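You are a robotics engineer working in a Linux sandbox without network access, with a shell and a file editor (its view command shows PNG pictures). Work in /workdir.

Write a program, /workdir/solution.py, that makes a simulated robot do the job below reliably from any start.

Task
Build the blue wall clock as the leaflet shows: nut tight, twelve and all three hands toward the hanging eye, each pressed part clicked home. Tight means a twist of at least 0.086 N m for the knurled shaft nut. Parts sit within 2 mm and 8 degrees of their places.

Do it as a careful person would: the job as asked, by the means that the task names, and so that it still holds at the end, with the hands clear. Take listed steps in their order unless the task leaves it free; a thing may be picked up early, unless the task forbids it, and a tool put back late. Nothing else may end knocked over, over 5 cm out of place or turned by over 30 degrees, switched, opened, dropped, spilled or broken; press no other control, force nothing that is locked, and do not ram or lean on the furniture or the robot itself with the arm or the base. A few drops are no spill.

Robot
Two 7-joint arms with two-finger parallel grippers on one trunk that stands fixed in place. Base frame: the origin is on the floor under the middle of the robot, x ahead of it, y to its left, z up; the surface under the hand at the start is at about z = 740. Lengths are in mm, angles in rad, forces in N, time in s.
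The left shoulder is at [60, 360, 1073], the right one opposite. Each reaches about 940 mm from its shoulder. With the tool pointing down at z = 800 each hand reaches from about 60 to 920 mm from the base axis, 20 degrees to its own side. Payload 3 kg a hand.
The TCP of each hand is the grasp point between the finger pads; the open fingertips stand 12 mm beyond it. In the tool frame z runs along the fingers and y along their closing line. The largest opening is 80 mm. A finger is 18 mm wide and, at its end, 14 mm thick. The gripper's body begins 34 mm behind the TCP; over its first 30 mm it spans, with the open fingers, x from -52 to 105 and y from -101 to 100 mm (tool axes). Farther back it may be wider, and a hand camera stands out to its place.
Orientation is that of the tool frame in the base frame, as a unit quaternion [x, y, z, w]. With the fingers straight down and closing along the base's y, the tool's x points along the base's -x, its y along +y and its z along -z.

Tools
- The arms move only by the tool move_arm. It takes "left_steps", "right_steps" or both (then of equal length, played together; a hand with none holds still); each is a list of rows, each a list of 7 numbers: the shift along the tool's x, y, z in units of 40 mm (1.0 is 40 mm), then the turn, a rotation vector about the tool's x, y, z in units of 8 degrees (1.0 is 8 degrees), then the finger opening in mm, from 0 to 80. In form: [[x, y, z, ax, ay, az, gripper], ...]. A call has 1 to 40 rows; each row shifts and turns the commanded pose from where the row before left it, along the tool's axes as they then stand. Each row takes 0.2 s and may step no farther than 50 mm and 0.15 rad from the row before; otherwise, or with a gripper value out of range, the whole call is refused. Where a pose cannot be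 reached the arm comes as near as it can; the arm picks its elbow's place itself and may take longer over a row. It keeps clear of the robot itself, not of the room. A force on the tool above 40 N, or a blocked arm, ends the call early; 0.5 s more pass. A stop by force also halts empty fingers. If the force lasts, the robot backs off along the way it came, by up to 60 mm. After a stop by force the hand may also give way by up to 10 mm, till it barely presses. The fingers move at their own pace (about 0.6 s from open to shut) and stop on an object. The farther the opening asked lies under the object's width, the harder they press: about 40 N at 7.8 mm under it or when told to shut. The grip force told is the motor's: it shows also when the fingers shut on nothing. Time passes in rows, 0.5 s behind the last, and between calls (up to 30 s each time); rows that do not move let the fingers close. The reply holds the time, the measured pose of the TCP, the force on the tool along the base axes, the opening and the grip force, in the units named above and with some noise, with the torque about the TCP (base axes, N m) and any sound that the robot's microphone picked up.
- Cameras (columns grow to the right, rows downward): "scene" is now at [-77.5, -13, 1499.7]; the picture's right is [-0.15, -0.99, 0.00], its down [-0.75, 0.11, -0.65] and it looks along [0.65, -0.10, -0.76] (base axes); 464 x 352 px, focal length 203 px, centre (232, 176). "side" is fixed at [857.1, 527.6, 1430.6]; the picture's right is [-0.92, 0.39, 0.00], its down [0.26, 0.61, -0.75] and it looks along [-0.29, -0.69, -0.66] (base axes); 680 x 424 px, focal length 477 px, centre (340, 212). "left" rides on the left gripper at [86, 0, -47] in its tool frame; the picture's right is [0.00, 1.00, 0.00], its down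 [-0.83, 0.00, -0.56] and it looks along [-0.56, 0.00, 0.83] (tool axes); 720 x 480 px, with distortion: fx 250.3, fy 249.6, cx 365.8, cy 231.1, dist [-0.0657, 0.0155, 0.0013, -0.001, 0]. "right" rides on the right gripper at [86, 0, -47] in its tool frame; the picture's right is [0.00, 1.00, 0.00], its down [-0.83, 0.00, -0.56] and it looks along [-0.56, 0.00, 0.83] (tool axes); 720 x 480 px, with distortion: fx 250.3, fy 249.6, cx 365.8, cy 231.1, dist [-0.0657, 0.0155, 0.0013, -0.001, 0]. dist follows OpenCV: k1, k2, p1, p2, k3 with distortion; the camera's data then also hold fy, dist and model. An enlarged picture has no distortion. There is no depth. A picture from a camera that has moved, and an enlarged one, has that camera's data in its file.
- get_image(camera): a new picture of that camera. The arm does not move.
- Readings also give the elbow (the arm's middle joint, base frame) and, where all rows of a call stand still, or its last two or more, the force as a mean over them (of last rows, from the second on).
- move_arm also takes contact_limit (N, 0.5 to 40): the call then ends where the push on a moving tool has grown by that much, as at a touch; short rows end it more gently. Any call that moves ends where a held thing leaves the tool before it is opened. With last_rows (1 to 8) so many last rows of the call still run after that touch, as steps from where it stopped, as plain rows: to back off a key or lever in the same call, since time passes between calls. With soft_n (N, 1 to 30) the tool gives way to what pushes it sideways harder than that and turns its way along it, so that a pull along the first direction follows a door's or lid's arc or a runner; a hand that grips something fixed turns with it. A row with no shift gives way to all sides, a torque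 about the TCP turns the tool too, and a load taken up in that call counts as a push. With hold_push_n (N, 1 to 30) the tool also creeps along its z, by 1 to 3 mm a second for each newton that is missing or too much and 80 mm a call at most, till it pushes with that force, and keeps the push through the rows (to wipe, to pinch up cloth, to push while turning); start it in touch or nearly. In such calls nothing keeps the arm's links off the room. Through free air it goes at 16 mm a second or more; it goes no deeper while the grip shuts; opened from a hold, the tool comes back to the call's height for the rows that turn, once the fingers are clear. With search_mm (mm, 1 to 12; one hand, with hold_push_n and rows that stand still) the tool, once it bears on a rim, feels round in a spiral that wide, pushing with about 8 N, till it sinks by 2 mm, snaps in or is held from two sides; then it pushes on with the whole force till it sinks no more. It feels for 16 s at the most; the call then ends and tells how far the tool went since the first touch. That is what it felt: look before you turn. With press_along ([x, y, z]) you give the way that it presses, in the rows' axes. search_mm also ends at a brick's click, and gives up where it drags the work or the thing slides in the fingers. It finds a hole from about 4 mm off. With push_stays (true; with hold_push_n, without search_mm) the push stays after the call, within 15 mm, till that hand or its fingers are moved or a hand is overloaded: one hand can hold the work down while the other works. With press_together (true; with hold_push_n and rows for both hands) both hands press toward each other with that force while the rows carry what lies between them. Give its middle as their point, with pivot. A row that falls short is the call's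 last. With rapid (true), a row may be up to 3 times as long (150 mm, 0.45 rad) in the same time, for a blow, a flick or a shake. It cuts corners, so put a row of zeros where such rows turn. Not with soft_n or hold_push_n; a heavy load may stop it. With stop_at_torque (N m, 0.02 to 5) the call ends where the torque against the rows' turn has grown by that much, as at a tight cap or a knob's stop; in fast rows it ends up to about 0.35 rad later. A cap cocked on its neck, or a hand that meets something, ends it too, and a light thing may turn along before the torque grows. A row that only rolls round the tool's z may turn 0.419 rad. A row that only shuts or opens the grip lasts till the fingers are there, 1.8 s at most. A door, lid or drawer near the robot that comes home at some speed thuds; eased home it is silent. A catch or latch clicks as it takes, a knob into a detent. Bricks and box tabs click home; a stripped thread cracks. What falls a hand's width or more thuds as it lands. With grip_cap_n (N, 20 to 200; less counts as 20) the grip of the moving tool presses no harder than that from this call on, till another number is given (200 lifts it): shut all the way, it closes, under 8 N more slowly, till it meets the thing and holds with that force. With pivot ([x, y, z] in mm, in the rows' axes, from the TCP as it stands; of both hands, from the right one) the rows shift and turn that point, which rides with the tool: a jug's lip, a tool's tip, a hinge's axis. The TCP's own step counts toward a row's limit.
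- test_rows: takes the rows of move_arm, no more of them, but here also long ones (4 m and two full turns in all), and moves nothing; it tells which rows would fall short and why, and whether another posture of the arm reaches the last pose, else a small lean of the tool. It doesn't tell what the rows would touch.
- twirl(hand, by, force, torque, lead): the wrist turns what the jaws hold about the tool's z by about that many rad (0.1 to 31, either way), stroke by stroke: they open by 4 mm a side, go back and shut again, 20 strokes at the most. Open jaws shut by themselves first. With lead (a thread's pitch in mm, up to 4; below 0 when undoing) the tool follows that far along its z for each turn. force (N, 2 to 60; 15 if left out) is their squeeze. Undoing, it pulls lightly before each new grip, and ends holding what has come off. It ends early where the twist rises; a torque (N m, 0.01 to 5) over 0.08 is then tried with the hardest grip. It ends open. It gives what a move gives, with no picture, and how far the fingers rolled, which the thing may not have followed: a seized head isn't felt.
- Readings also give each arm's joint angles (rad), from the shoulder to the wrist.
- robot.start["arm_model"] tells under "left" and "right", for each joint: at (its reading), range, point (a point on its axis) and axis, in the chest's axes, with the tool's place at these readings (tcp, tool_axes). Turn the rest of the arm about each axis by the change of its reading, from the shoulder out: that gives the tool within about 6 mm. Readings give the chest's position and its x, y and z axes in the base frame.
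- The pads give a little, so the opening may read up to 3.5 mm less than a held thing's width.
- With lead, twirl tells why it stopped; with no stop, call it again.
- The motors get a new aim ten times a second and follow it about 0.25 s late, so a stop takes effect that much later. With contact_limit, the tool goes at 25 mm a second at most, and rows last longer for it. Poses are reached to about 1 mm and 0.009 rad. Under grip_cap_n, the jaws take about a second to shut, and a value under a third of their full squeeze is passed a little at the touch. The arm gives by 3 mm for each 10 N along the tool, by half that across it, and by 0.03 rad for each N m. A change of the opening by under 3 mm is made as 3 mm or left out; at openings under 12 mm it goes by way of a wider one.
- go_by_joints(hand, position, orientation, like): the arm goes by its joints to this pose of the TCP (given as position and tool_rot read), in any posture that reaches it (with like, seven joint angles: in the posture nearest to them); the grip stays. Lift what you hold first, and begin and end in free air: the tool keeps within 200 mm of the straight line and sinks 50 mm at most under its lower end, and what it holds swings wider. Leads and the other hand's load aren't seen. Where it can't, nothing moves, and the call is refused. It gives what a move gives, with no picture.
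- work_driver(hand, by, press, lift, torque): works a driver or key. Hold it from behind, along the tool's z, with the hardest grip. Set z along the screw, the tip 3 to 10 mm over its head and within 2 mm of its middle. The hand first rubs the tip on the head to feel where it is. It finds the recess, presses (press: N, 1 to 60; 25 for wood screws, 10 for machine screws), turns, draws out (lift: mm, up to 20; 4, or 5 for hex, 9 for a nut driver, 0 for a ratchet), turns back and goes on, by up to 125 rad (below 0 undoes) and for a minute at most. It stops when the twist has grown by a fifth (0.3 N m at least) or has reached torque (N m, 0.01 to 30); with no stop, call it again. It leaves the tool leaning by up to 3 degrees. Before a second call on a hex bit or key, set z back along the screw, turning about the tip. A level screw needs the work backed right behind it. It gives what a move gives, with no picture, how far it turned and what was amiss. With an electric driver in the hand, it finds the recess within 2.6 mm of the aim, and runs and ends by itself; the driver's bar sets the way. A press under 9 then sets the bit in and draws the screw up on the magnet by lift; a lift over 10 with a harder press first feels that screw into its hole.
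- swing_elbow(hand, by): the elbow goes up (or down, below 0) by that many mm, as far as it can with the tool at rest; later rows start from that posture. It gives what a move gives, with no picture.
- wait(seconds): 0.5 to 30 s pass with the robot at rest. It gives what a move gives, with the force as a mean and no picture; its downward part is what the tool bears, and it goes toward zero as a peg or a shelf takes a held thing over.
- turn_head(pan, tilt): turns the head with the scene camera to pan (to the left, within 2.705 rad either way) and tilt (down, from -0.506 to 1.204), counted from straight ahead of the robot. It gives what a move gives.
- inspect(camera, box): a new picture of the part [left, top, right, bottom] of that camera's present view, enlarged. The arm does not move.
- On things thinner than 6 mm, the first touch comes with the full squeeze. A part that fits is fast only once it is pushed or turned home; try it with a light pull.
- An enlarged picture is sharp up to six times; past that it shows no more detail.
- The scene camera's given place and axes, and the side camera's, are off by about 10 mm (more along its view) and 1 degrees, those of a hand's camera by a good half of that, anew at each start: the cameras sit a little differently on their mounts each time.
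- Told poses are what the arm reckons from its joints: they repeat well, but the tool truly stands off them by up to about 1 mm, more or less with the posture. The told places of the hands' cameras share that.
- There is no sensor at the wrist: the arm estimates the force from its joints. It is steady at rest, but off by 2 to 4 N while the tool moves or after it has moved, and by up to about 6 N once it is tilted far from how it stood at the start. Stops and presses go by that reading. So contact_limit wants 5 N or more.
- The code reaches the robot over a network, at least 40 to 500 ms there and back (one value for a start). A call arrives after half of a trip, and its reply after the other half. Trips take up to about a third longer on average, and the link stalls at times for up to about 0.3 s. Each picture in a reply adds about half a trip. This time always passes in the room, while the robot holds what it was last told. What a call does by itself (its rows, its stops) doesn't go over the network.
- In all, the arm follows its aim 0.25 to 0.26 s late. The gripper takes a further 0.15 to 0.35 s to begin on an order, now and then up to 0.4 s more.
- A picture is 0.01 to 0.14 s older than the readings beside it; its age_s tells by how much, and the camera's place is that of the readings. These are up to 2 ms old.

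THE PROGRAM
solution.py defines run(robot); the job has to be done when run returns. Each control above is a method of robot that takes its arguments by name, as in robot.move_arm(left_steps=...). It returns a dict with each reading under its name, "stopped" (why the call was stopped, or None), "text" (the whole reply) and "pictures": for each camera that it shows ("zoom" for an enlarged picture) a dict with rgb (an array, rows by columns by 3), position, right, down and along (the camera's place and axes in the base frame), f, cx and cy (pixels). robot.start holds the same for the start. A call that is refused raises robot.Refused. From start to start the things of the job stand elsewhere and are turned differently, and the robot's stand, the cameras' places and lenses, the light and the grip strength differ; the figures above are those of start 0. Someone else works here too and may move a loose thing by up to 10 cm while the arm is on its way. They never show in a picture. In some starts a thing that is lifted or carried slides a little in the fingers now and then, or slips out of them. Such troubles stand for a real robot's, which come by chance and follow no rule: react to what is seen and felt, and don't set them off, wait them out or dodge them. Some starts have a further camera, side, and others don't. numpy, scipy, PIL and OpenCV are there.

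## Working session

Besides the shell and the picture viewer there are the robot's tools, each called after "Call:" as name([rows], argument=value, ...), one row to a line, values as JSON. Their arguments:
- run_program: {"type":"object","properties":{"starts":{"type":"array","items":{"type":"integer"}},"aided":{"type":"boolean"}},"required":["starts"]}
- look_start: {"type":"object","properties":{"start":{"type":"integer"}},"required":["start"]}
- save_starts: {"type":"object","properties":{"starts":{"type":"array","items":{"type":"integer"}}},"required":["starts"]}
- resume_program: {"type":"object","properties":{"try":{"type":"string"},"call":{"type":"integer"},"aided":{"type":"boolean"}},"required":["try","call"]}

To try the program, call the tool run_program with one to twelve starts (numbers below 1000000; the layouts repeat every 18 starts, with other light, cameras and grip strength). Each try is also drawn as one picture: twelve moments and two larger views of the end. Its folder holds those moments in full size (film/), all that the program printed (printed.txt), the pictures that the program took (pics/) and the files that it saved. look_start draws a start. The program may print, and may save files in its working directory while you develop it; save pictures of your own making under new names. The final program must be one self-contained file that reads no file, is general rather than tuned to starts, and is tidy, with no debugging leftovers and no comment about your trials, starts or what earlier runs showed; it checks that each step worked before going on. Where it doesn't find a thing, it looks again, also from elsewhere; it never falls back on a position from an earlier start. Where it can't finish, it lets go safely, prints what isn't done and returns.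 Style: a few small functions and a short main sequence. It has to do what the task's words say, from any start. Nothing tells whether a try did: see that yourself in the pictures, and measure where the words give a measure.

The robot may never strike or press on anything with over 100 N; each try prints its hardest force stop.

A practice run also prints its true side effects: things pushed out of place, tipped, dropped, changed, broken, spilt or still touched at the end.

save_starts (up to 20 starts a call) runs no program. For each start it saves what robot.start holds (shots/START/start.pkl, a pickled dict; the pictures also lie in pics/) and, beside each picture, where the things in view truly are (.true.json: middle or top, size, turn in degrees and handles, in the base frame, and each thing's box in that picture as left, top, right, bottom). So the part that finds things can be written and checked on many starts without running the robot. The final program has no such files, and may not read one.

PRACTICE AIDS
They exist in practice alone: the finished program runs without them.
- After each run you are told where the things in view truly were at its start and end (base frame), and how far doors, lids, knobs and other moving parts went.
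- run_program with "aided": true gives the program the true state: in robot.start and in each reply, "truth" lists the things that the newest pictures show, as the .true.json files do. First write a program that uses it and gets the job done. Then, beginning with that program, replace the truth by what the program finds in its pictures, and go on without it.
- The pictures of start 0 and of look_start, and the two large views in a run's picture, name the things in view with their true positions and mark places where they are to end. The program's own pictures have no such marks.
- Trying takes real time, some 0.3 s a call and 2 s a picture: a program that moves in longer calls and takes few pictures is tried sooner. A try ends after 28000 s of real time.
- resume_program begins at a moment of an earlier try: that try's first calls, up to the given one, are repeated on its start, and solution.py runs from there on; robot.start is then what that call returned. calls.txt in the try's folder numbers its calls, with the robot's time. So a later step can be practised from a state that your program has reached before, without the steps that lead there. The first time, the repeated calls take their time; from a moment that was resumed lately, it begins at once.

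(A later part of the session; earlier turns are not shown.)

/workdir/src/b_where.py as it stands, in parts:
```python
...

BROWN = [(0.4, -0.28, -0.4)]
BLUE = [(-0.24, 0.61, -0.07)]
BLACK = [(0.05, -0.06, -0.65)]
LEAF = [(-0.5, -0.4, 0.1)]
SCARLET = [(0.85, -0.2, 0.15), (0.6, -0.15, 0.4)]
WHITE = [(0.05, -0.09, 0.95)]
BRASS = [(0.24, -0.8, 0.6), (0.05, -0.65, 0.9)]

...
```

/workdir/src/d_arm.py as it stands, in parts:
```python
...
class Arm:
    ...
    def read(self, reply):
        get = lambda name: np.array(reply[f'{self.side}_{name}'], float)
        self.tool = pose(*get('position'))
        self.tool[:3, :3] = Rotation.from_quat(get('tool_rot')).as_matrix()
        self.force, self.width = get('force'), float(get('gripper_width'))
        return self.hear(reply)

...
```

```bash
cd /workdir; cat src/c_models.py src/c_parts.py src/d_arm.py
```

```text
# ---------------------------------------------------------------- the things' shapes

def fingers(opening):
    """The edges of both fingers, in the tool's frame."""
    one = placed(pose(y=opening / 2), np.vstack([
        line((8.95, 9.43, -6), (8.75, 9.5, 9.6), DARK), line((9.2, 14.18, -6), (8.7, 14.3, 9.6), LIGHT, 2),
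        line((6.9, 9, 10.83), (5.85, 0.5, 11.38), DARK), line((-8.7, 8.03, -6.37), (9, 8.03, -6.37), DARK, 1.2),
        line((-8.7, 0, -5.86), (-8.7, 8, -6.06), DARK), line((8.3, 23.58, -18), (9.8, 15.18, -6), DARK, 2)]))
    return lambda eye: np.vstack([one, one * [1, -1, 1, -1, 1, -1, 1, 1, 1]])


def block(left, right, front, back, bottom, top, eye, colour, gap):
    """The outline of an upright box: the foot of each side that faces the eye, else its top."""
    corners = [(left, front), (right, front), (right, back), (left, back), (left, front)]
    faces = eye[1] < front, eye[0] > right, eye[1] > back, eye[0] < left
    return np.vstack([line((*a, bottom if seen else top), (*b, bottom if seen else top), colour, gap)
                      for a, b, seen in zip(corners, corners[1:], faces)])


def behind_wall(edges, eye, radius, top):
    """Leaves out the edges that a round wall hides."""
    share = ((top - edges[:, 2:3]) / (eye[2] - edges[:, 2:3])).clip(0, 1)
    return edges[norm(edges[:, :2] + share * (eye[:2] - edges[:, :2]), axis=1) < radius - 0.5]


def case_outside(eye):
    return np.vstack([circle(67.9, 23, ANY, 30, middle=bearing(eye) + 180, span=200),
                      circle(10.9, 21.5, GOLD, 20, (0, 85.5), 90, 240)])


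def case_edges(eye):
    ribs = [(-31.6, -28.6, -27, 27), (28.6, 31.6, -27, 27), (-27, 27, -31.6, -28.6), (-27, -9, 28.6, 31.6),
            (9, 27, 28.6, 31.6)]
    inside = np.vstack([mirrored(circle(2.13, 22, DARK, 8, (38.1, 38.15))),
                        *(block(*rib, 5.7, 11.9, eye, LIGHT, 5) for rib in ribs)])
    return np.vstack([case_outside(eye), circle(62.2, 23, DARK, 40), behind_wall(inside, eye, 62.2, 23)])


def movement_edges(eye):
    arm = [(3.98, 0.91), (0.91, 0.91), (0.91, 3.98)]
    plus = [(20.83 + x * c - y * s, -3.81 + x * s + y * c) for c, s in ((1, 0), (0, 1), (-1, 0), (0, -1))
            for x, y in arm]
    return np.vstack([
        outline(plus, 17.5, LIGHT), outline([(-24.48, -4.49), (-18.61, -4.49), (-18.61, -1.69), (-24.48, -1.69)], 17.5, LIGHT, 0.7),
        line((-7, 16.68, 17.5), (-1, 16.68, 17.5), LIGHT), line((1, 16.68, 17.5), (7, 16.68, 17.5), LIGHT),
        line((-2.46, 20, 17.5), (-2.46, 26, 17.5), LIGHT), line((-4.44, 24, 17.5), (-4.44, 20, 17.5), LIGHT),
        circle(4, 17.5, GOLD, 10, middle=bearing(eye), span=160),
        outline([(-27.8, -10.85), (27.8, -10.85), (27.8, 27.8), (-27.8, 27.8)], 17.5, ANY, 6)])


def battery_edges(eye):
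    """Its x axis runs toward the yellow plus end."""
    near = math.atan2(eye[2], eye[1])
    half = math.acos(min(1.0, 7.1 / math.hypot(eye[1], eye[2])))
    side = lambda x, a: (x, 7.1 * math.cos(near + a), 7.1 * math.sin(near + a))
    ring = lambda x, colour, seen=True: placed(pose(x, yaw=90, roll=90), circle(
        7.0, 0, colour, 10, middle=math.degrees(near) + (0 if seen else 180), span=120))
    flanks = [line(side(b, -half), side(a, -half), colour, 2) for a, b, colour in ((-24, 11, GREEN), (11, 24, GOLD))]
    flanks += [line(side(a, half), side(b, half), colour, 2) for a, b, colour in ((-24, 11, GREEN), (11, 24, GOLD))]
    return np.vstack([*flanks, ring(11, (0.9, 0.4, -0.1)), ring(-25, ANY, eye[0] > -25), ring(24.3, ANY, eye[0] < 24.3)])


def rubber_edges(eye):
    return np.vstack([disc(11, 0, 1.7, eye, RED), circle(4.55, 1.7, tuple(-np.array(RED)), 10, middle=bearing(eye), span=140)])


def brass_edges(eye):
    return np.vstack([disc(9.95, 0, 0.6, eye, ANY), circle(4.6, 0.6, ANY, 10, middle=bearing(eye), span=140)])


def nut_edges(eye):
    return np.vstack([circle(8.6, 5.5, ANY, 16, middle=bearing(eye) + 180, span=150), circle(4.3, 5.5, ANY, 20)])


def dial_edges(eye):
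    """Its origin lies in the face."""
    tick = outline([(-1.08, 49.33), (1.08, 49.33), (1.08, 57.13), (-1.08, 57.13)], 0, LIGHT, 2)
    ring = np.vstack([circle(5.15, 0, LIGHT, 8, (0, 51.08), -90, 220), circle(1.8, 0, DARK, 6, (0, 51.08))])
    marks = [placed(pose(yaw=30 * hour), tick if hour % 3 else ring) for hour in range(12)]
    for x, y in ((18.7, 32), (-2.8, 37), (-21.5, 32.3), (-15.7, 32.3), (-35, 18.7)):
        marks += [line((x + 0.8, y - 2.5, 0), (x + 0.8, y + 2.5, 0), LIGHT, 1.2),
                  line((x - 0.8, y + 1.5, 0), (x - 0.8, y - 2.5, 0), LIGHT, 1.2)]
    return np.vstack([behind_wall(np.vstack(marks), eye, 63.7, 20.25), circle(62.1, 20.25, DARK, 24),
                      circle(63.7, 20.25, ANY, 12, middle=bearing(eye) + 180, span=160)])


def stud_edges(eye):
    """Its origin lies in its top."""
    near = bearing(eye)
    steep = eye[2] > 1.3 * norm(eye[:2])
    return np.vstack([circle(4.32, 0, ANY, 24), circle(5.53, -5.7, ANY, 12, middle=near, span=150),
                      circle(5.53, -1.25, ANY, 24 if steep else 12, middle=near, span=360 if steep else 170)])


def hand_edges(radius, height, bore, blade, colour):
    """A hand with its hub's foot at the origin; blade is the right half of its outline."""
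    half = np.vstack([line((*a, 0.8), (*b, 0.8), colour, 3) for a, b in zip(blade, blade[1:])])
    hole = circle(bore, height, ANY, 12 if bore else 0)
    return lambda eye: np.vstack([disc(radius, 0, height, eye, colour), hole, mirrored(half)])


short_edges = hand_edges(6.05, 2.75, 2.8, [(2.82, 9), (4.08, 25.1), (0, 35.1)], PALE)
long_edges = hand_edges(5.34, 2.8, 1.92, [(2.08, 9), (3.14, 37.5), (0, 52.6)], PALE)
sweep_edges = hand_edges(4.35, 3.5, 0, [(0.74, 9), (1.14, 38.2), (0, 56.8)], RED)


def bezel_edges(eye):
    lugs = np.vstack([block(a, b, -3.5, 3.5, 1.5, 13.8, eye, GOLD, 2) for a, b in ((-82.7, -68), (68, 82.7))])
    return np.vstack([circle(67.6, 12.5, GOLD, 48), circle(59.46, 13, tuple(-np.array(GOLD)), 48),
                      lugs[np.abs(lugs[:, 0]) > 69]])


# ---------------------------------------------------------------- the kit

TABLE = 740.0
FACE = 25.7

Grip = collections.namedtuple('Grip', 'pose opening width')


def grips(places, opening, width):
    """Grips at places (x, y, z, yaw of the tool), each with the hand either way round."""
    return [Grip(tool_down(place[:3], place[3] + turn), opening, width) for place in places for turn in (0, 180)]


def on_wall(radius, z, angles):
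    return [(*carry(pose(yaw=angle), (radius, 0, z)), angle + 90) for angle in angles]


@dataclasses.dataclass(eq=False)
class Part:
    name: str
    edges: object
    patches: list
    rest: float             # height of its origin over the table where it lies ready
    top: float              # height of its patches over its origin
    grips: list
    seat: np.ndarray        # its pose in the finished clock's case
    hover: float = 0.0      # so far over its seat it is clear of everything
    rim: float = 0.0        # no higher over its seat it has entered
    push: tuple = ()        # where on it the fingertips press it home, and their opening
    period: int = 360       # turned by so much it is the same; 0 if it is round
    margin: float = 58.0    # the room that it, or what it lies on, takes on the table
    squeeze: float = 200.0
    tight: bool = False     # its way in has to be felt for
    clicks: bool = True
    rolls: bool = False     # it may lie aslant
    pose: np.ndarray = None
    source: np.ndarray = None
    home: bool = False

    def __post_init__(self):
        self.outline = self.edges(np.array([0.0, -1.0, 300.0]))[:, :3]
        self.size = norm(self.outline[:, :2], axis=1).max()
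        self.twins = [pose(yaw=angle) for angle in range(0, 360, self.period or 15)]

    def distance(self, point):
        """How far beside the part a point lies."""
        hull = cv2.convexHull(carry(self.pose, self.outline)[:, :2].astype(np.float32))
        return -cv2.pointPolygonTest(hull, (float(point[0]), float(point[1])), True)

    def ways_in(self, frame):
        """The poses in which it is right in a clock at this pose."""
        return [frame @ self.seat @ twin for twin in self.twins[:1 if self.seat[:2, 3].any() else None]]

    def slack(self, side=2.0, depth=1.5):
        return side, side, depth, 5 * self.rolls, 5 * self.rolls, 2 if self.period else 0


def kit():
    """The parts in the leaflet's order."""
    hub = lambda width: grips([(0, 0, 12.3, 90)], 24, width)
    ring = dict(rest=19, period=0, clicks=False)
    washer = dict(ring, top=1, rim=4.5, squeeze=20)
    hand = dict(rest=19.8, top=0.8, rim=2.4, tight=True)
    return [
        Part('case', case_edges, [Patch(BROWN, 64)], 0, 14, grips(on_wall(65, 25, (0, -90, 180)), 18, 4.4), np.eye(4)),
        Part('movement', movement_edges,
             [Patch(BLACK, 27), Patch(WHITE, 4, 0, (0, 21), (0, 33)), Patch(WHITE, 3, 0, (21, -4)),
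              Patch(WHITE, 2.5, 0, (-21.5, -3))], 0, 17, grips([(0, 0, 30, 0), (0, 0, 30, 90)], 24, 6.7),
             pose(z=4.3), hover=11, rim=3.5, push=((0, 0, 17.5), 13), margin=45),
        Part('battery', battery_edges, [Patch(LEAF, 6, 0, (-19, 0), (5, 0)), Patch(BRASS, 6, 0, (17.5, 0))], 11, 3,
             grips([(15.5, 0, 9, 0), (-15.5, 0, 9, 0)], 24, 12.9) + grips([(0, 3, 11, 90), (0, -3, 11, 90)], 62, 49),
             pose(0, -18.2, 12.6), hover=20, rim=14.5, push=((0, -2.3, 7), 0), margin=30, rolls=True),
        Part('rubber washer', rubber_edges, [Patch(SCARLET, 10.5, 4.5)], grips=grips([(0, 0, 10, 0)], 30, 20.7),
             seat=pose(z=21.8), hover=22, push=((0, 0, 1.7), 11), **washer),
        Part('dial', dial_edges, [Patch(BLUE, 62)], 14, 8,
             grips(on_wall(62.9, 21.25, [a for a in range(0, 360, 30) if a % 90]), 14, 1.2), pose(z=FACE),
             hover=19, rim=2.5, push=((0, 0, 0), 14), margin=66, clicks=False),
        Part('brass washer', brass_edges, [Patch(BRASS + WHITE, 9.5, 4.5)], grips=grips([(0, 0, 10, 0)], 30, 18.6),
             seat=pose(z=FACE + 0.2), hover=18, push=((0, 0, 0.6), 11), **washer),
        Part('nut', nut_edges, [Patch(WHITE, 8.5, 4.3)], top=5, grips=grips([(0, 0, 13.5, 0)], 28, 16.3),
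             seat=pose(z=FACE + 0.8), hover=17.5, rim=5.3, tight=True, **ring),
        *(Part(f'stud at {hour}', stud_edges, [Patch(BRASS + WHITE, 5)], 27, 0, grips([(0, -4.5, 8.2, 90)], 22, 8.9),
               pose(yaw=-30 * hour) @ pose(0, 51.05, FACE + 5.7), hover=8, rim=3, push=((0, -4.5, 0), 0), period=0,
               tight=True) for hour in (12, 3, 6, 9)),
        Part('short hand', short_edges, [Patch(WHITE, 3.5, 0, (0, 7), (0, 28)), Patch(WHITE, 6, 2.5)],
             grips=hub(10.4), seat=pose(z=FACE + 7.8), hover=11.5, push=((0, 0, 2.5), 7.5), **hand),
        Part('long hand', long_edges, [Patch(WHITE, 2.6, 0, (0, 7), (0, 46)), Patch(WHITE, 5.3, 2)],
             grips=hub(8.9), seat=pose(z=FACE + 11.1), hover=8.5, push=((0, 0, 2.5), 5.5), **hand),
        Part('sweep hand', sweep_edges, [Patch(SCARLET, 1.3, 0, (0, 6), (0, 48)), Patch(SCARLET, 4.3)],
             grips=hub(7.4), seat=pose(z=FACE + 15.3), hover=5, push=((0, 0, 3.3), 0), **hand),
        Part('bezel', bezel_edges, [Patch(BRASS, 67, 60)], 0.5, 12, grips([(78.5, 0, 15, 0)], 20, 7.4),
             pose(z=FACE + 9.2), hover=15, rim=5, push=((0, 0, 13), 60), period=180, margin=84)]


# ---------------------------------------------------------------- the arms

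CAMERA = pose(86.2, 0, -47.4, pitch=-34.27) @ pose(yaw=90)
REACH = 790.0
TIP = 12.0


class Arm:
    """One arm with its hand camera; grasp is the pose of what it holds, in the tool's frame."""

    def __init__(self, robot, side):
        self.robot, self.side = robot, side
        self.shoulder = np.array([60.0, 360.0 if side == 'left' else -360.0])
        self.lens = robot.start['pictures'][side]
        self.mount = CAMERA
        self.opening = 80.0
        self.clicked = False
        self.grasp, self.held_width = None, 0.0
        self.read(robot.start)

    def hear(self, reply):
        for sound in re.findall('snap|click|pop', ' '.join(re.findall('heard.*', reply['text']))):
            self.clicked = sound != 'pop'
        return reply

    def read(self, reply):
        get = lambda name: np.array(reply[f'{self.side}_{name}'], float)
        self.tool = pose(*get('position'))
        self.tool[:3, :3] = Rotation.from_quat(get('tool_rot')).as_matrix()
        self.force, self.width = get('force'), float(get('gripper_width'))
        return self.hear(reply)

    def play(self, rows, **options):
        """Tells whether the rows ran to their end."""
        rows = [[*map(float, row), self.opening] for row in rows]
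        return not self.read(self.robot.move_arm(**{f'{self.side}_steps': rows}, **options))['stopped']

    def move(self, *goals, step=40.0, **options):
        """Moves through the goals in rows of at most a step; tells whether it went all the way."""
        rows = []
        for here, goal in zip((self.tool, *goals), goals):
            shift = goal[:3, 3] - here[:3, 3]
            turn = Rotation.from_matrix(here[:3, :3].T @ goal[:3, :3]).as_rotvec()
            n = max(1, math.ceil(norm(shift) / step), math.ceil(norm(turn) / 0.14))
            for k in range(n):
                axes = here[:3, :3] @ Rotation.from_rotvec(turn * k / n).as_matrix()
                rows.append(np.r_[shift @ axes / n / 40, np.degrees(turn) / n / 8])
        return all(self.play(rows[first:first + 40], **options) for first in range(0, len(rows), 40))

    def stay(self, seconds, **options):
        self.play(np.zeros((round(seconds / 0.2), 6)), **options)

    def lift(self, height, step=25.0):
        self.move(raised(self.tool, height), step=step)

    def lower(self, depth, step=1.5, limit=6):
        """Goes down till it touches something."""
        return not self.move(raised(self.tool, -depth), step=step, contact_limit=limit)

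    def span(self, m):
        return norm(m[:2, 3] - self.shoulder)

    def twist(self, m):
        """The wrist's angle at a pose of the tool."""
        return wrap(yaw_of(m) - bearing(m[:3, 3], self.shoulder) + 45) - 45

    def effort(self, m):
        """How awkward a pose of the tool is; it should not lean to the side where the hand is long."""
        twist, span = self.twist(m), self.span(m)
        beyond = span > REACH or span < 235 or not -205 < twist < 115
        return 0.02 * span + max(0, span - 740) + 0.1 * abs(twist) + 150 * (m[2, 0] < -0.1) + 1000 * beyond

    def near(self, m, reach=REACH - 15):
        """The pose nearest to this one that is well within reach."""
        return pose(*(m[:2, 3] - self.shoulder) * (np.clip(self.span(m), 250, reach) / self.span(m) - 1)) @ m

    def travel(self, goal, height=TABLE + 100):
        """Goes up, across and down to a goal, turning the wrist the way it has room."""
        height = max(height, min(self.tool[2, 3], goal[2, 3]))
        ends = [np.r_[m[:2, 3], max(height, m[2, 3]), self.twist(m)] for m in (self.tool, goal)]
        way = [tool_down(p[:3], p[3] + bearing(p, self.shoulder)) for p in np.linspace(*ends, 4)]
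        if norm(ends[0] - ends[1]) < 60:
            way = [way[0], way[-1]]
        if not self.move(*way[int(self.tool[2, 3] > height - 1):], goal, step=45) or norm((self.tool - goal)[:3, 3]) > 15:
            raise Trouble(f'the {self.side} arm did not get through')

    def park(self):
        self.travel(tool_down((420, math.copysign(520, self.shoulder[1]), TABLE + 340), 0), TABLE + 220)

    def settle(self, goal, point=(0, 0, 0)):
        """Corrects till a point of the tool is where it would be at the goal."""
        for _ in range(3):
            miss = carry(goal, point) - carry(self.tool, point)
            if np.abs(miss).max() < 0.5:
                break
            self.move(pose(*miss * (np.abs(miss) > 0.4)) @ self.tool)

    def grip(self, opening, **options):
        self.opening = min(80.0, float(opening))
        self.stay(0.6 if opening else 1.0, **options)

    def holds(self):
        return self.grasp is not None and abs(self.width - self.held_width) < min(1.5, 0.6 * self.held_width)

    def press(self):
        """Presses down ever harder, giving way sideways, till something clicks or the arm stops."""
        inward = (self.shoulder - self.tool[:2, 3]) / self.span(self.tool)
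        for _ in range(9):
            depth = 2.3 if self.force[2] < 31 else 7.0
            give = 0.15 * self.force[:2] + 0.12 * depth * inward
            if self.clicked or not self.move(pose(*give, -depth) @ self.tool, step=2.5):
                break

    def ease(self):
        """Takes the load off the tool."""
        self.stay(0.2)
        for _ in range(3):
            if self.force[2] > 4:
                self.move(pose(*0.15 * self.force[:2], 0.3 * self.force[2]) @ self.tool, step=4)

    def release(self, gap=6.0):
        self.ease()
        self.grip(self.width + gap)
        self.grasp = None
        self.lift(35)

    def look(self, points, margin):
        """An enlarged picture of some points and so many mm around them."""
        q = carry(inv(self.tool @ self.mount), points)
        slopes = q[:, :2] / q[:, 2:].clip(20)
        k1, k2 = self.lens['dist'][:2]
        r2 = (slopes ** 2).sum(1, keepdims=True).clip(0, 3)
        uv = self.lens['f'] * slopes * (1 + k1 * r2 + k2 * r2 ** 2) + [self.lens['cx'], self.lens['cy']]
        low, high = uv.min(0).clip(0, [720, 480]), uv.max(0).clip(0, [720, 480])
        half = (high - low) / 2 + margin * self.lens['f'] / q[:, 2].clip(20).mean()
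        half = np.array([1.5, 1.0]) * np.clip(max(half / [1.5, 1.0]), 30, 240)
        centre = ((low + high) / 2).clip(half, [720, 480] - half)
        return self.picture(np.r_[centre - half, centre + half])

    def picture(self, box=(0, 0, 720, 480)):
        zoom = self.hear(self.robot.inspect(camera=self.side, box=[round(v) for v in box]))['pictures']['zoom']
        axes = Rotation.from_matrix(np.c_[zoom['right'], zoom['down'], zoom['along']]).as_matrix()
        self.tool = self.tool.copy()
        self.tool[:3, :3] = axes @ CAMERA[:3, :3].T
        return zoom

    def view(self, picture):
        return View(picture, self.tool, self.mount, self.width)

    def calibrate(self):
        """Finds the camera's true place on the hand from pictures of the fingers."""
        sights = []
        for opening in (16, 50, 80):
            self.grip(opening)
            self.stay(0.2)
            picture = self.picture([250 - opening, 250 - opening / 8, 470 + opening, 420 + opening * 0.7])
            sights.append((View(picture, np.eye(4), CAMERA), fingers(self.width)))
        rough, _ = locate(sights[1:2], np.eye(4), (14, 14, 18), (3, 3, 3, 0.5, 0.5, 0.5), step=2)
        found, agree = fit(sights, rough, (3, 3, 3, 1, 1, 1), 1.5)
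        self.mount = inv(found) @ CAMERA
        return agree > 0.6
```

```bash
cd /workdir; cat src/e_bench.py src/f_steps.py src/z_debug.py; cat mx.sh mk.sh
```

```text
# ---------------------------------------------------------------- looking

SURE = 0.45
SURVEY = 'case', 'dial', 'rubber', 'brass', 'nut', 'battery', 'movement', 'bezel', 'long', 'sweep', 'short', 'stud'
LOOKOUTS = (0, 0), (-130, 0), (0, 220), (0, -220), (100, 0)


def see(arm, part, guess, within, turn=5.0, depth=0.0, side=2.0):
    """Looks for a part so many mm and degrees around a guess: its pose, how sure that is, and the sight."""
    sight = arm.view(arm.look(carry(guess, part.outline), within + 5)), part.edges
    step = 2.0 if part.size > 25 and within > 4 else 1.0
    pitch = math.degrees(2 * step / part.size)
    count = round(min(turn, part.period / 2) / pitch)
    aslant = part.rolls and within > 4
    turns = [pose(yaw=k * pitch, pitch=slant) for k in range(-count, count + 1)
             for slant in (range(-30, 31, 10) if aslant else [0])]
    m, agree = locate([sight], guess, (within, within, 6 if aslant else depth), part.slack(side), turns, step)
    return unrolled(m), agree, sight


def see_in_hand(arm, part):
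    """Finds anew how a part lies in the fingers."""
    if not arm.holds():
        raise Missing('it has left the fingers')
    view = View(arm.look(carry(arm.tool @ arm.grasp, part.outline), 8), np.eye(4), arm.mount, arm.width)
    slack = 0.1, 2, 1.5, part.size / 25, part.size / 25, 2 if part.period else 0
    grasp, agree = fit([(view, part.edges)], arm.grasp, slack, 1.5)
    if agree < SURE:
        swings = [inv(arm.grasp) @ pose(pitch=angle) @ arm.grasp for angle in range(-15, 16, 3)]
        grasp, agree = locate([(view, part.edges)], arm.grasp, (4, 1, 5), slack, swings)
    if agree > SURE - 0.1:
        arm.grasp = grasp


def overlook(arm, part, m, yaw):
    """Brings the camera over a part at a pose, the tool at this yaw."""
    points = carry(m, part.outline)
    centre = (points.min(0) + points.max(0)) / 2
    radius = norm(points - centre, axis=1).max()
    arm.travel(arm.near(raised(tool_down(centre, yaw), 55 + 0.75 * radius) @ pose(x=0.3 * radius - 62)))


def seek(arm, part, near, known):
    """Looks for a part from one lookout after another, first near a point; not on the known parts."""
    for offset in LOOKOUTS:
        centre = near + (*offset, 0)
        arm.travel(arm.near(tool_down((*centre[:2], TABLE + 270), 0) @ pose(pitch=15), 640))
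        for radius in (130, 330):
            view = arm.view(arm.look([centre], radius))
            found = [(score / (1 + (norm(m[:3, 3] - near) / 400) ** 2), m)
                     for score, m in likely_poses(view, part, centre, radius)
                     if all(other.distance(m[:2, 3]) > 6 for other in known)]
            for _, guess in sorted(found, key=lambda pair: -pair[0])[:3]:
                m, agree, _ = see(arm, part, guess, 14 if part.size > 60 else 6, 12 if len(part.patches) > 1 else 180)
                if agree > SURE + 0.1:
                    return m
    raise Trouble(f'the {part.name} is not to be seen')


# ---------------------------------------------------------------- the bench

Plan = collections.namedtuple('Plan', 'cost arm grip first last')


class Bench:
    """The arms, the parts, and the clock as far as it is built."""

    def __init__(self, robot):
        self.arms = [Arm(robot, 'left'), Arm(robot, 'right')]
        self.parts = kit()
        self.case = self.parts[0]
        self.built = [self.case]

    def use(self, arm):
        """One arm works at a time; the other waits aside."""
        if arm is not self.arm:
            self.arm.park()
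        self.arm = arm
        return arm

    def loose(self):
        return [part for part in self.parts if part not in self.built]

    def latest(self, *names):
        return [part for part in self.built if part.name in names][-1]

    def mark(self):
        """The part that the clock is found by."""
        return self.latest('case', 'movement', 'dial')

    def seat(self, part):
        return self.case.pose @ part.seat

    def survey(self):
        for arm in self.arms[::-1]:
            if not any(arm.calibrate() for _ in range(3)):
                raise Trouble(f'the {arm.side} camera does not show its fingers')
        self.arms[1].park()
        near, known = (620, 60), []
        for part in sorted(self.parts, key=lambda part: SURVEY.index(part.name.split()[0])):
            part.pose = part.source = seek(self.arm, part, np.r_[near, TABLE + part.rest], known)
            near = part.pose[:2, 3]
            known.append(part)

    def see_clock(self, within, turn=5.0, turned=0.0, earlier=None):
        """Finds the clock anew from where the camera is, with the help of an earlier sight; returns its own."""
        mark = self.mark()
        m, agree, sight = see(self.arm, mark, self.seat(mark) @ pose(yaw=turned), within, turn)
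        if agree > SURE - 0.1:
            self.case.pose = (fit([earlier, sight], m, mark.slack(), 1)[0] if earlier else m) @ inv(mark.seat)
            return sight

    def find_clock(self, yaw):
        """Looks down on the clock, the tool at this yaw to it, and seeks it if it has been moved."""
        mark = self.mark()
        for _ in range(3):
            overlook(self.arm, mark, self.seat(mark), yaw_of(self.case.pose) + yaw)
            sight = self.see_clock(8)
            if sight:
                return sight
            self.case.pose = seek(self.arm, mark, self.seat(mark)[:3, 3], []) @ inv(mark.seat)
        raise Trouble('the clock is not to be seen')

    def crowded(self, part, tool, opening):
        """Whether the fingers would come down on another part."""
        tips = carry(tool, list(itertools.product((-7, 7), np.outer((-1, 1), opening / 2 + np.array([2, 12])).flat, [TIP])))
        others = [other for other in self.loose() + [self.case] * (part not in self.built) if other is not part]
        return any(other.distance(tip) < 6 for other in others if norm((other.pose - tool)[:2, 3]) < 150 for tip in tips)

    def plan(self, part, frame, tried=()):
        """The easiest way to take a part to its seat in a clock at this pose."""
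        options = []
        for arm, grip in itertools.product(self.arms, part.grips):
            effort = lambda m: arm.effort(m @ grip.pose)
            first = min((part.pose @ twin for twin in part.twins), key=effort)
            last = min(part.ways_in(frame), key=effort)
            cost = effort(first) + effort(last) + grip.opening + 8 * (arm is not self.arm)
            cost += 300 * self.crowded(part, first @ grip.pose, grip.opening)
            cost += 100 * sum(np.allclose(grip.pose[:3, 3], other.pose[:3, 3]) for other in tried)
            options.append(Plan(cost, arm, grip, first, last))
        return min(options, key=lambda option: option.cost)

    def has_room(self, frame):
        """Whether the clock could stand at this pose, clear of loose parts and of the boards and stands."""
        points = carry(frame, self.case.outline)[:, :2]
        things = [(part.pose, part.margin) for part in self.loose()]
        things += [(part.source, part.margin) for part in self.built[1:] if part.rest > 12]
        return all(norm(points - m[:2, 3], axis=1).min() > margin + 8 for m, margin in things)


# ---------------------------------------------------------------- the steps

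WEIGHT_ON_NUT = 9


def holding(arm, part, m):
    """The pose of the tool that brings the part in its fingers to a pose."""
    tool = m @ inv(arm.grasp)
    if part.size > 25 and lean_of(tool) > 1.2:
        return tool
    upright = tool_down((0, 0, 0), yaw_of(tool))
    return pose(*m[:3, 3] - carry(upright, arm.grasp[:3, 3])) @ upright


def grab(bench, part, plan):
    """Looks at a part from two places and closes the fingers on it."""
    arm, grip = bench.use(plan.arm), plan.grip
    arm.opening = float(grip.opening)
    overlook(arm, part, plan.first, yaw_of(plan.first @ grip.pose))
    m, agree, above = see(arm, part, plan.first, 8)
    if agree < SURE:
        raise Missing('it is not where it was')
    arm.travel(raised(m @ grip.pose, 24), 0)
    _, agree, beside = see(arm, part, m, 1, 0)
    if agree < SURE - 0.15:
        raise Missing('it is not where it was')
    m = unrolled(fit([above, beside], m, part.slack(), 1)[0])
    part.pose = m if lean_of(m) > 4 else level(m)
    goal = part.pose @ grip.pose
    arm.settle(raised(goal, 13))
    arm.lower(arm.tool[2, 3] - goal[2, 3], 3, 8)
    if arm.tool[2, 3] > goal[2, 3] + 2.5:
        raise Trouble('the fingers do not get down beside it')
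    arm.grip(0, grip_cap_n=part.squeeze)
    arm.stay(0.6)
    if abs(arm.width - grip.width) > 0.8 + 0.07 * grip.width:
        raise Trouble('the fingers did not close on it')
    arm.grasp, arm.held_width = inv(arm.tool) @ part.pose, arm.width


def room_needed(bench, part):
    """The least shift of the clock after which an arm can bring a part into it."""
    def serves(frame, reach):
        plan = bench.plan(part, frame)
        return plan.cost < 1000 and plan.arm.span(plan.last @ plan.grip.pose) < reach

    if not serves(bench.case.pose, REACH - 10):
        shifts = sorted(itertools.product(range(-120, 31, 10), range(-120, 121, 10)), key=norm)
        for reach, shift in itertools.product((REACH - 35, REACH - 15), shifts):
            if bench.has_room(pose(*shift) @ bench.case.pose) and serves(pose(*shift) @ bench.case.pose, reach):
                return pose(*shift)


def draw_nearer(bench, shift):
    """Slides the clock over the mat, held by its wall."""
    handle = bench.latest('case', 'dial')
    handle.pose = bench.seat(handle)
    plan = bench.plan(handle, shift @ bench.case.pose)
    grab(bench, handle, plan)
    plan.arm.move(shift @ plan.arm.tool, step=6, contact_limit=15)
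    bench.case.pose = level(plan.arm.tool @ plan.arm.grasp) @ inv(handle.seat)
    plan.arm.release()


def pick(bench, part, tried):
    shift = room_needed(bench, part)
    if shift is not None:
        draw_nearer(bench, shift)
    plan = bench.plan(part, bench.case.pose, tried)
    tried.append(plan.grip)
    grab(bench, part, plan)
    part.source = part.pose
    see_in_hand(plan.arm, part)
    plan.arm.lift(9, step=3)
    plan.arm.lift(35)


def insert(bench, part):
    """Brings the part in the fingers to its seat, feels for the way in, and lets it go."""
    arm = bench.arm
    way = min(part.ways_in(bench.case.pose), key=lambda m: arm.effort(m @ inv(arm.grasp)))
    seat = inv(bench.case.pose) @ way
    over = lambda height: holding(arm, part, raised(bench.case.pose @ seat, height))
    height = lambda: (arm.tool @ arm.grasp - bench.case.pose @ seat)[2, 3]
    above = bench.find_clock(yaw_of(over(0)) - yaw_of(bench.case.pose))
    see_in_hand(arm, part)
    arm.travel(over(part.hover + 6), 0)
    if part.size < 60 and not bench.see_clock(1, 0, earlier=above):
        raise Trouble('the clock is not where it was')
    arm.move(over(part.hover))
    arm.settle(over(part.hover), arm.grasp[:3, 3])
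    arm.clicked = False
    if not part.tight:
        arm.lower(part.hover + 1.5)
    if height() > part.rim:
        arm.stay(1, hold_push_n=8, search_mm=3)
    if height() > part.rim and not arm.clicked:
        raise Trouble('it did not go in')
    if part.tight and part.clicks:
        arm.press()
    part.pose, part.home = arm.tool @ arm.grasp, arm.clicked
    arm.release()


def push_home(bench, part):
    """Presses on a part with the fingertips; one that does not click is only touched down."""
    point, opening = part.push
    options = [(arm, part.seat @ raised(tool_down(point, yaw), TIP)) for arm in bench.arms for yaw in (90, -90)]
    arm, tool = min(options, key=lambda o: o[0].effort(bench.case.pose @ o[1]) + 8 * (o[0] is not bench.arm))
    bench.use(arm).opening = float(opening)
    bench.find_clock(yaw_of(tool))
    arm.travel(raised(bench.case.pose @ tool, 25), 0)
    arm.settle(raised(bench.case.pose @ tool, 13))
    arm.clicked = False
    arm.lower(15)
    if part.clicks:
        arm.press()
    part.home = arm.clicked
    arm.ease()
    arm.lift(35)


def screw_down(bench, nut):
    """Turns the nut, pressing on it, till the clock under that weight turns along with it."""
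    arm = bench.arm
    bench.see_clock(4)
    for _ in range(12):
        axis = carry(bench.seat(nut), (0, 0, 14.5))
        start = tool_down(axis, 100 + bearing(axis, arm.shoulder))
        arm.opening = 28.0
        arm.travel(raised(start, 3), 0)
        arm.settle(start)
        arm.grip(0, grip_cap_n=200)
        arm.stay(0.6, hold_push_n=WEIGHT_ON_NUT)
        if abs(arm.width - nut.grips[0].width) > 2:
            raise Trouble('the fingers did not close on it')
        for _ in range(6):
            before = yaw_of(bench.case.pose)
            arm.play([(0, 0, 0, 0, 0, 50 / 8 / 3)] * 3, hold_push_n=WEIGHT_ON_NUT)
            if not bench.see_clock(3, 30, -25):
                raise Trouble('the dial is not seen')
            if wrap(before - yaw_of(bench.case.pose)) > 6:
                nut.home = True
                return arm.release(12)
        arm.ease()
        arm.grip(28)
    raise Trouble('it does not get tight')


def check(bench, part):
    """Looks whether a part lies in its seat; tells how far over it."""
    if not bench.see_clock(4):
        bench.find_clock(yaw_of(bench.arm.tool) - yaw_of(bench.case.pose))
    seat = bench.seat(part)
    m, agree, _ = see(bench.arm, part, raised(seat, 2), 1, depth=4, side=0.3)
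    x, y, z = (inv(seat) @ m)[:3, 3]
    if agree < SURE - 0.1 or math.hypot(x, y) > 2.5 or abs(wrap(yaw_of(m) - yaw_of(seat), part.period or 1)) > 7:
        raise Trouble('it is not seen in its seat')
    return z


def fasten(bench, part):
    if part.name == 'nut' and not part.home:
        screw_down(bench, part)
    elif not part.home and (part.clicks or check(bench, part) > 1.2):
        push_home(bench, part)
    if part.clicks and not part.home:
        raise Trouble('it has not clicked')
    check(bench, part)


def back_off(arm):
    if arm.holds():
        arm.ease()
        arm.lift(30)
    else:
        arm.release()


def build_in(bench, part):
    """Puts a part into the clock and makes it fast; a step that fails is tried again."""
    tried, inside = [], False
    for _ in range(7):
        try:
            if not inside and not bench.arm.holds():
                pick(bench, part, tried)
            if not inside:
                insert(bench, part)
            inside = True
            fasten(bench, part)
            return bench.built.append(part)
        except Trouble as trouble:
            print(f'{part.name}: {trouble}')
            back_off(bench.arm)
            if isinstance(trouble, Missing):
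                part.pose = seek(bench.arm, part, part.pose[:3, 3], [bench.case])
    raise Trouble(f'the {part.name} is not fast in its place')


def run(robot):
    bench = Bench(robot)
    try:
        bench.survey()
        for part in bench.loose():
            build_in(bench, part)
        print('The clock is built.')
    except Trouble as trouble:
        print(f'Stopped: {trouble}. Not built in:', ', '.join(part.name for part in bench.loose()))
    bench.arm.park()


# ---- development only
import pickle, time, traceback, sys
_LOG = open('log.txt', 'w'); _N = [0]; _SEEN = []
def say(*a):
    print(*[np.round(x, 2) if isinstance(x, (np.ndarray, float)) else x for x in a], file=_LOG, flush=True)
_print = print
def print(*a, **k):
    _print(*a, **k)
    if 'file' not in k: say('!!', *a)
def ps(m):
    r = Rotation.from_matrix(m[:3, :3]).as_euler('ZYX', degrees=True)
    if abs(r[2]) > 90: r = Rotation.from_matrix((m @ pose(pitch=180))[:3, :3]).as_euler('ZYX', degrees=True)
    return '[%.2f %.2f %.2f | %.1f %.1f %.1f]' % (*m[:3, 3], *r)
class Spy:
    def __init__(self, robot): self._r = robot; self.start = robot.start; self.Refused = robot.Refused; self.truth = {}
    def __getattr__(self, name):
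        def call(**kw):
            rep = getattr(self._r, name)(**kw); _N[0] += 1; self.last = rep; self.kw = kw
            if name == 'inspect':
                self.zoom = _N[0]
                h = re.findall('heard.*', rep['text'])
                if h: say('  inspect', h)
            return rep
        return call
_read = Arm.read
def _r(self, reply):
    _read(self, reply)
    if reply is not self.robot.start:
        extra = [l for l in reply['text'].split('\n') if l and not re.match(r'(time|left_|right_|chest|head |left joints|right joints|truth|stops so far)', l)]
        opts = ' '.join(f'{k[:7]}={v}' for k, v in self.robot.kw.items() if not k.endswith('steps'))
        say(f"  #{_N[0]} t{reply['time']:.1f} {self.side[0]}", ps(self.tool), 'w%.1f/%.0f' % (self.width, self.opening), 'g%.0f' % reply[self.side + '_gripper_force'], 'F', *self.force.round(1), 'Mz', reply[self.side + '_moment'][2], opts, '|', ' | '.join(extra)[:300])
    return reply
Arm.read = _r
_vinit = View.__init__
def _vi(self, picture, tool, mount, opening=None):
    _vinit(self, picture, tool, mount, opening); self.meta = dict(call=_N[0], tool=tool.copy(), mount=mount, opening=opening, f=picture['f'], cx=picture['cx'], cy=picture['cy']); _LAST[0] = self
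_LAST = [None]
View.__init__ = _vi
def _note(kind, name, view, m, agree, **kw):
    _SEEN.append(dict(view.meta, kind=kind, name=name, m=m, agree=agree, **kw)); pickle.dump(_SEEN, open('seen.pkl', 'wb'))
_see = see
def see(arm, part, guess, within, *a, **k):
    t0 = time.time(); m, agree, sight = _see(arm, part, guess, within, *a, **k)
    who = sys._getframe(1).f_code.co_name
    say(f'see#{_N[0]} {who} {part.name}', ps(m), 'q%.2f' % agree, 'moved', ps(inv(guess) @ m), '%.1fs' % (time.time() - t0))
    _note(who, part.name, sight[0], m, agree, guess=guess); return m, agree, sight
_sih = see_in_hand
def see_in_hand(arm, part):
    g0 = arm.grasp; _sih(arm, part); v = _LAST[0]
    q = fit([(v, part.edges)], arm.grasp, (.01,) * 3 + (0,) * 3, .1)[1]
    say(f'hand#{_N[0]} {part.name}', ps(pose(pitch=180) @ arm.grasp), 'q%.2f' % q, 'was', ps(pose(pitch=180) @ g0)); _note('hand', part.name, v, arm.grasp, q, guess=g0)
_lp = likely_poses
def likely_poses(view, part, centre, radius):
    out = _lp(view, part, centre, radius); _note('wide', part.name, view, np.eye(4), 0, centre=centre, radius=radius)
    say(f'likely#{_N[0]} {part.name} r{radius}', [(round(float(s), 2), int(m[0, 3]), int(m[1, 3])) for s, m in sorted(out, key=lambda p: -p[0])[:6]]); return out
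_cal = Arm.calibrate
def _c(self):
    ok = _cal(self); say('cal', self.side, ok, ps(inv(CAMERA) @ self.mount)); return ok
Arm.calibrate = _c
_B = [None]
def _state(bench):
    return dict(call=_N[0], arm=bench.arm.side, built=[p.name for p in bench.built], parts={p.name: (p.pose, p.source, p.home) for p in bench.parts},
                arms={a.side: dict(mount=a.mount, opening=a.opening, lens={k: v for k, v in a.lens.items() if k != 'rgb'}, grasp=a.grasp, held_width=a.held_width) for a in bench.arms})
_STATES = {}
def _wrap(name):
    f = globals()[name]
    def g(bench, *a, **k):
        _B[0] = bench; tag = f"{name} {getattr(a[0], 'name', '')}"
        say(f'==== #{_N[0]}', tag, 'clock', ps(bench.case.pose))
        _STATES[_N[0], tag] = _state(bench); pickle.dump(_STATES, open('states.pkl', 'wb'))
        out = f(bench, *a, **k)
        if name == 'check': say('   check z %.2f' % out)
        if name == 'grab': say('   grabbed', ps(a[0].pose), 'cost %.0f' % a[1].cost, a[1].arm.side)
        return out
    globals()[name] = g
for _n in 'build_in grab draw_nearer insert push_home screw_down check'.split(): _wrap(_n)
def _off(name):
    f = getattr(Arm, name)
    def g(self, *a, **k):
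        out = f(self, *a, **k); b = _B[0]
        if b and b.loose() and (name != 'stay' or 'search_mm' in k):
            p = b.loose()[0]
            if self.grasp is not None:
                d = inv(b.seat(p)) @ self.tool @ self.grasp
                if norm(d[:3, 3]) < 40: say(f'   off after {name}', ps(d))
            elif name != 'settle':
                d = inv(b.seat(p)) @ self.tool @ pose(z=TIP)
                if norm(d[:3, 3]) < 40: say(f'   tips after {name}', ps(d))
        return out
    setattr(Arm, name, g)
for _n in 'settle lower stay press'.split(): _off(_n)
def restore(robot, run_dir, call):
    S = [s for (c, tag), s in pickle.load(open(f'/workdir/runs/{run_dir}/states.pkl', 'rb')).items() if c == call][0]
    _N[0] = call; rep = robot.wait(seconds=.5)
    robot.start = dict(rep, pictures={k: a['lens'] for k, a in S['arms'].items()})
    bench = Bench(robot)
    for a in bench.arms:
        a.__dict__.update(S['arms'][a.side])
        if a.side == S['arm']: bench.arm = a
    for p in bench.parts: p.pose, p.source, p.home = S['parts'][p.name]
    bench.built = [p for p in bench.parts if p.name in S['built']]; _B[0] = bench
    return bench
_run = run
def run(robot):
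    try: main(Spy(robot))
    except BaseException: say(traceback.format_exc()); raise
main = _run
#!/bin/bash
cd /workdir; cat src/[a-f]_*.py src/z_debug.py "$@" > solution.py; python3 -m py_compile solution.py
#!/bin/bash
cat "$@" > /workdir/solution.py
```

```bash
cd /workdir; python3 - <<'E'
import re
def sub(f,a,b):
    s=open(f).read(); assert a in s,(f,a); open(f,'w').write(s.replace(a,b))
sub('src/e_bench.py',"SURVEY = 'case', 'dial', 'rubber', 'brass', 'nut', 'battery', 'movement', 'bezel', 'long', 'sweep', 'short', 'stud'","SURVEY = 'case', 'dial', 'battery', 'rubber', 'brass', 'nut', 'movement', 'long', 'sweep', 'short', 'stud', 'bezel'")
sub('src/b_where.py',"BROWN = [(0.4, -0.28, -0.4)]","BROWN = [(0.4, -0.28, -0.4), (0.39, -0.32, -0.05)]")
sub('src/b_where.py',"BLACK = [(0.05, -0.06, -0.65)]","BLACK = [(0.05, -0.06, -0.65), (0.05, -0.06, -0.35)]")
sub('src/b_where.py',"SCARLET = [(0.85, -0.2, 0.15), (0.6, -0.15, 0.4)]","SCARLET = [(1.2, -0.18, 0.05), (0.9, -0.22, 0.05), (0.6, -0.15, 0.4)]")
sub('src/b_where.py',"BRASS = [(0.24, -0.8, 0.6), (0.05, -0.65, 0.9)]","BRASS = [(0.24, -0.8, 0.55), (0.05, -0.65, 0.9), (0.25, -1.1, 0.4)]")
E
cat t23.py; cat sv.py; cat lib.py | head -60
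```

```text
from sv import *
def wides():
    for d in sorted(glob.glob('runs/015_start*')):
        run=d.split('/')[1]; s=int(run.split('start')[1]); T=things(s%18); S=load(run)
        F={}
        for e in S:
            if e['kind']=='seek' and e['agree']>.55: F[e['name']]=e['m']
        yield s,F,[(e,vw(run,e)) for e in S if e['kind']=='wide']
if __name__=='__main__':
  pts={'sweep hand':[(0,0,3.3),(0,20,.8)],'rubber washer':[(7.5,0,1.7)],'movement':[(-15,8,17.5),(0,33,14),(21,-4,17.5)],'case':[(45,0,5)],'brass washer':[(7,0,.6)],'stud at 3':[(0,0,0)],'battery':[(-8,0,7),(17,0,7)]}
  out=collections.defaultdict(list)
  for s,F,W in wides():
    for n,pp in pts.items():
      for q in pp:
        r=[]
        for e,v in W:
            x=carry(F[n],[q]); uv=v.pixels(x)
            if e['radius']==130 and v.shows(uv,30)[0] and v.clear(x)[0]:
                g=np.dstack(np.meshgrid(np.arange(0,130,3.),np.arange(-130,130,3.)))+e['centre'][:2]; u=v.pixels(np.dstack([g,np.full(g.shape[:2],750)])); L=np.log(v.sample(u)+6); grey=v.shows(u)&(np.ptp(L,axis=-1)<.2)
                l=np.log(v.sample(uv[None])+6)[0,0]; r.append((l[0]-l[1],l[2]-l[1],l.mean()-np.percentile(L[grey],40)))
        if r: out[n,q].append(np.median(r,0).round(2).tolist())
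  for k,v in out.items(): print(k,*v)
from mock2 import *
import collections
P={p.name:p for p in kit()}
def load(run): return pickle.load(open(f'/workdir/runs/{run}/seen.pkl','rb'))
_F={}
def vw(run,e):
    d=f'/workdir/runs/{run}'
    if run not in _F: _F[run]=[(f,json.load(open(f[:-3]+'json'))) for f in sorted(glob.glob(d+'/pics/*zoom.png'),key=lambda f:int(f.split('/')[-1].split('_')[0]))]
    calls=[int(l.split()[0]) for l in open(d+'/calls.txt') if 'inspect' in l]; k=len(_F[run])-len(calls)+calls.index(e['call'])
    f=min((abs(i-k),f) for i,(f,j) in enumerate(_F[run]) if abs(j['f']-e['f'])+abs(j['cx']-e['cx'])+abs(j['cy']-e['cy'])<.2)[1]
    rgb=np.array(Image.open(f).convert('RGB'))
    return View(dict(rgb=rgb,f=e['f'],cx=e['cx'],cy=e['cy']),e['tool'],e['mount'],e['opening'])
def err(T,e,m=None):
    m=e['m'] if m is None else m; p=P[e['name']]; t=min(true_poses(T,p),key=lambda t:norm((t-m)[:2,3]))
    return norm((t-m)[:2,3]), abs(wrap(math.degrees(math.atan2(m[1,0],m[0,0]))-yaw_of(t),p.period or 1e-3))
if __name__=='__main__':
    R=collections.defaultdict(lambda:([],[]))
    for d in sorted(glob.glob(f'runs/{sys.argv[1]}_start*')):
        run=d.split('/')[1]; s=int(run.split('start')[1]); T=things(s%18)
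        for e in load(run):
            if e['kind']=='seek':
                dd,a=err(T,e); R[e['name'].split()[0]][int(dd>8 or a>8)].append(f"{s}#{e['call']}:{e['agree']:.2f}({dd:.0f},{a:.0f})")
    for n,(g,b) in R.items(): print(n,'GOOD',*g); print('     BAD',*b)
from dev import *
for _f in sorted(glob.glob('/workdir/src/[a-f]_*.py')): exec(open(_f).read())
NOM = pose(86.2, 0, -47.4); NOM[:3, :3] = Rot.from_euler('zxy', [90, 0, -34.27], degrees=True).as_matrix()
def toolof(e):
    c = e['pic']; m = np.eye(4); m[:3, :3] = Rot.from_matrix(np.c_[c['right'], c['down'], c['along']]).as_matrix() @ NOM[:3, :3].T
    m[:3, 3] = e['rep'][e['arm'] + '_position']; return m
def draw(view, m, model, crop=None, zoom=1):
    im = np.clip(view.rgb, 0, 255).astype(np.uint8).copy()
    E = placed(m, model(carry(inv(m), view.eye)))
    off, st, uv, n = view.edge_offsets(E, 3)
    x0 = y0 = 0
    if crop is not None:
        x0, y0 = np.maximum(uv.min(0) - crop, 0).astype(int); x1, y1 = (uv.max(0) + crop).astype(int); im = im[y0:y1, x0:x1]
    if im.size == 0: return np.zeros((10, 10, 3), np.uint8)
    if zoom > 20: zoom = zoom / max(im.shape[:2])
    im = cv2.resize(im, None, fx=zoom, fy=zoom, interpolation=cv2.INTER_CUBIC)
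    for p, o, s in zip(uv, off, st):
        q = (p - [x0, y0] + .5) * zoom - .5
        cv2.circle(im, tuple(np.round(q * 8).astype(int)), 8, (0, 255, 0) if s > .3 and abs(o) < 1.5 else (255, 0, 255), -1, cv2.LINE_AA, 3)
    return im
def fitparams(items, mk, p0, free, reaches=(8, 4, 3), pfree=(0, 1, 5), show=True, gauge=False):
    """items: list of (pose, [(view, extra)]) ; mk(p, extra)->model; optimise named params and poses"""
    p = dict(p0); poses = [m.copy() for m, _ in items]; k = len(pfree)
    def unpack(x):
        q = dict(p); q.update(zip(free, x)); ms = []
        for i, m in enumerate(poses):
            d = np.zeros(6); d[list(pfree)] = x[len(free) + k * i:len(free) + k * i + k]
            mm = m.copy(); mm[:3, 3] += d[:3]; mm[:3, :3] = Rot.from_rotvec(np.radians(d[3:])).as_matrix() @ m[:3, :3]; ms.append(mm)
        return q, ms
    for reach in reaches:
        obs = []
        for i, (m, (_, vs)) in enumerate(zip(poses, items)):
            for v, ex in vs:
                eye = carry(inv(m), v.eye); off, st, uv, n = v.edge_offsets(placed(m, mk(p, ex)(eye)), reach)
                obs.append((i, v, ex, eye, uv + off[:, None] * n, n, np.sqrt(st)))
        def f(x):
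            q, ms = unpack(x)
            return np.concatenate([((v.pixels(carry(ms[i], mk(q, ex)(eye)[:, :3])) - t) * n).sum(1) * w for i, v, ex, eye, t, n, w in obs] + [.3 * (x - x0)] + ([300 * np.mean([np.r_[m[:3, 3], np.degrees(Rot.from_matrix(m[:3, :3]).as_rotvec())] for m in ms], 0)] if gauge else []))
        x0 = np.r_[[p[a] for a in free], np.zeros(k * len(poses))]
        x = x0.copy(); nfix = len(x0) + (6 if gauge else 0)
        for sc in (reach / 2, reach / 4, reach / 8):
            e = f(x); w = 1 / np.sqrt(1 + (e / sc) ** 2); w[-nfix:] = 1
            r = least_squares(lambda y: f(y) * w, x, max_nfev=3); x = r.x
        p, poses = unpack(r.x)
    if show: print({a: round(float(p[a]), 2) for a in free}, 'med', np.median(np.abs(r.fun)).round(2))
    return p, poses
def views(tag):
    """[(start, view, truth dict)] of the data set"""
    M = pickle.load(open('/workdir/mounts.pkl', 'rb')); out = []
    for s, (LOG, T) in logs().items():
        for e in LOG:
            if e['tag'] == tag: out.append((s, View(e['pic'], toolof(e) @ M[s, e['arm']]), T))
    return out
def truth(T, name):
    ts = [t for t in T if t['name'] == name]; t = ts[0]
    return pose(*t['centre'][:2], t['foot_top_z'][0], t['yaw'])
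def ortho(v, m, z, half, res, grid=10):
    n = int(2 * half / res); g = (np.arange(n) - (n - 1) / 2) * res; X, Y = np.meshgrid(g, -g)
    im = np.clip(v.colours(carry(m, np.stack([X, Y, X * 0 + z], -1))) * 1.3, 0, 255).astype(np.uint8).copy()
    if grid:
```

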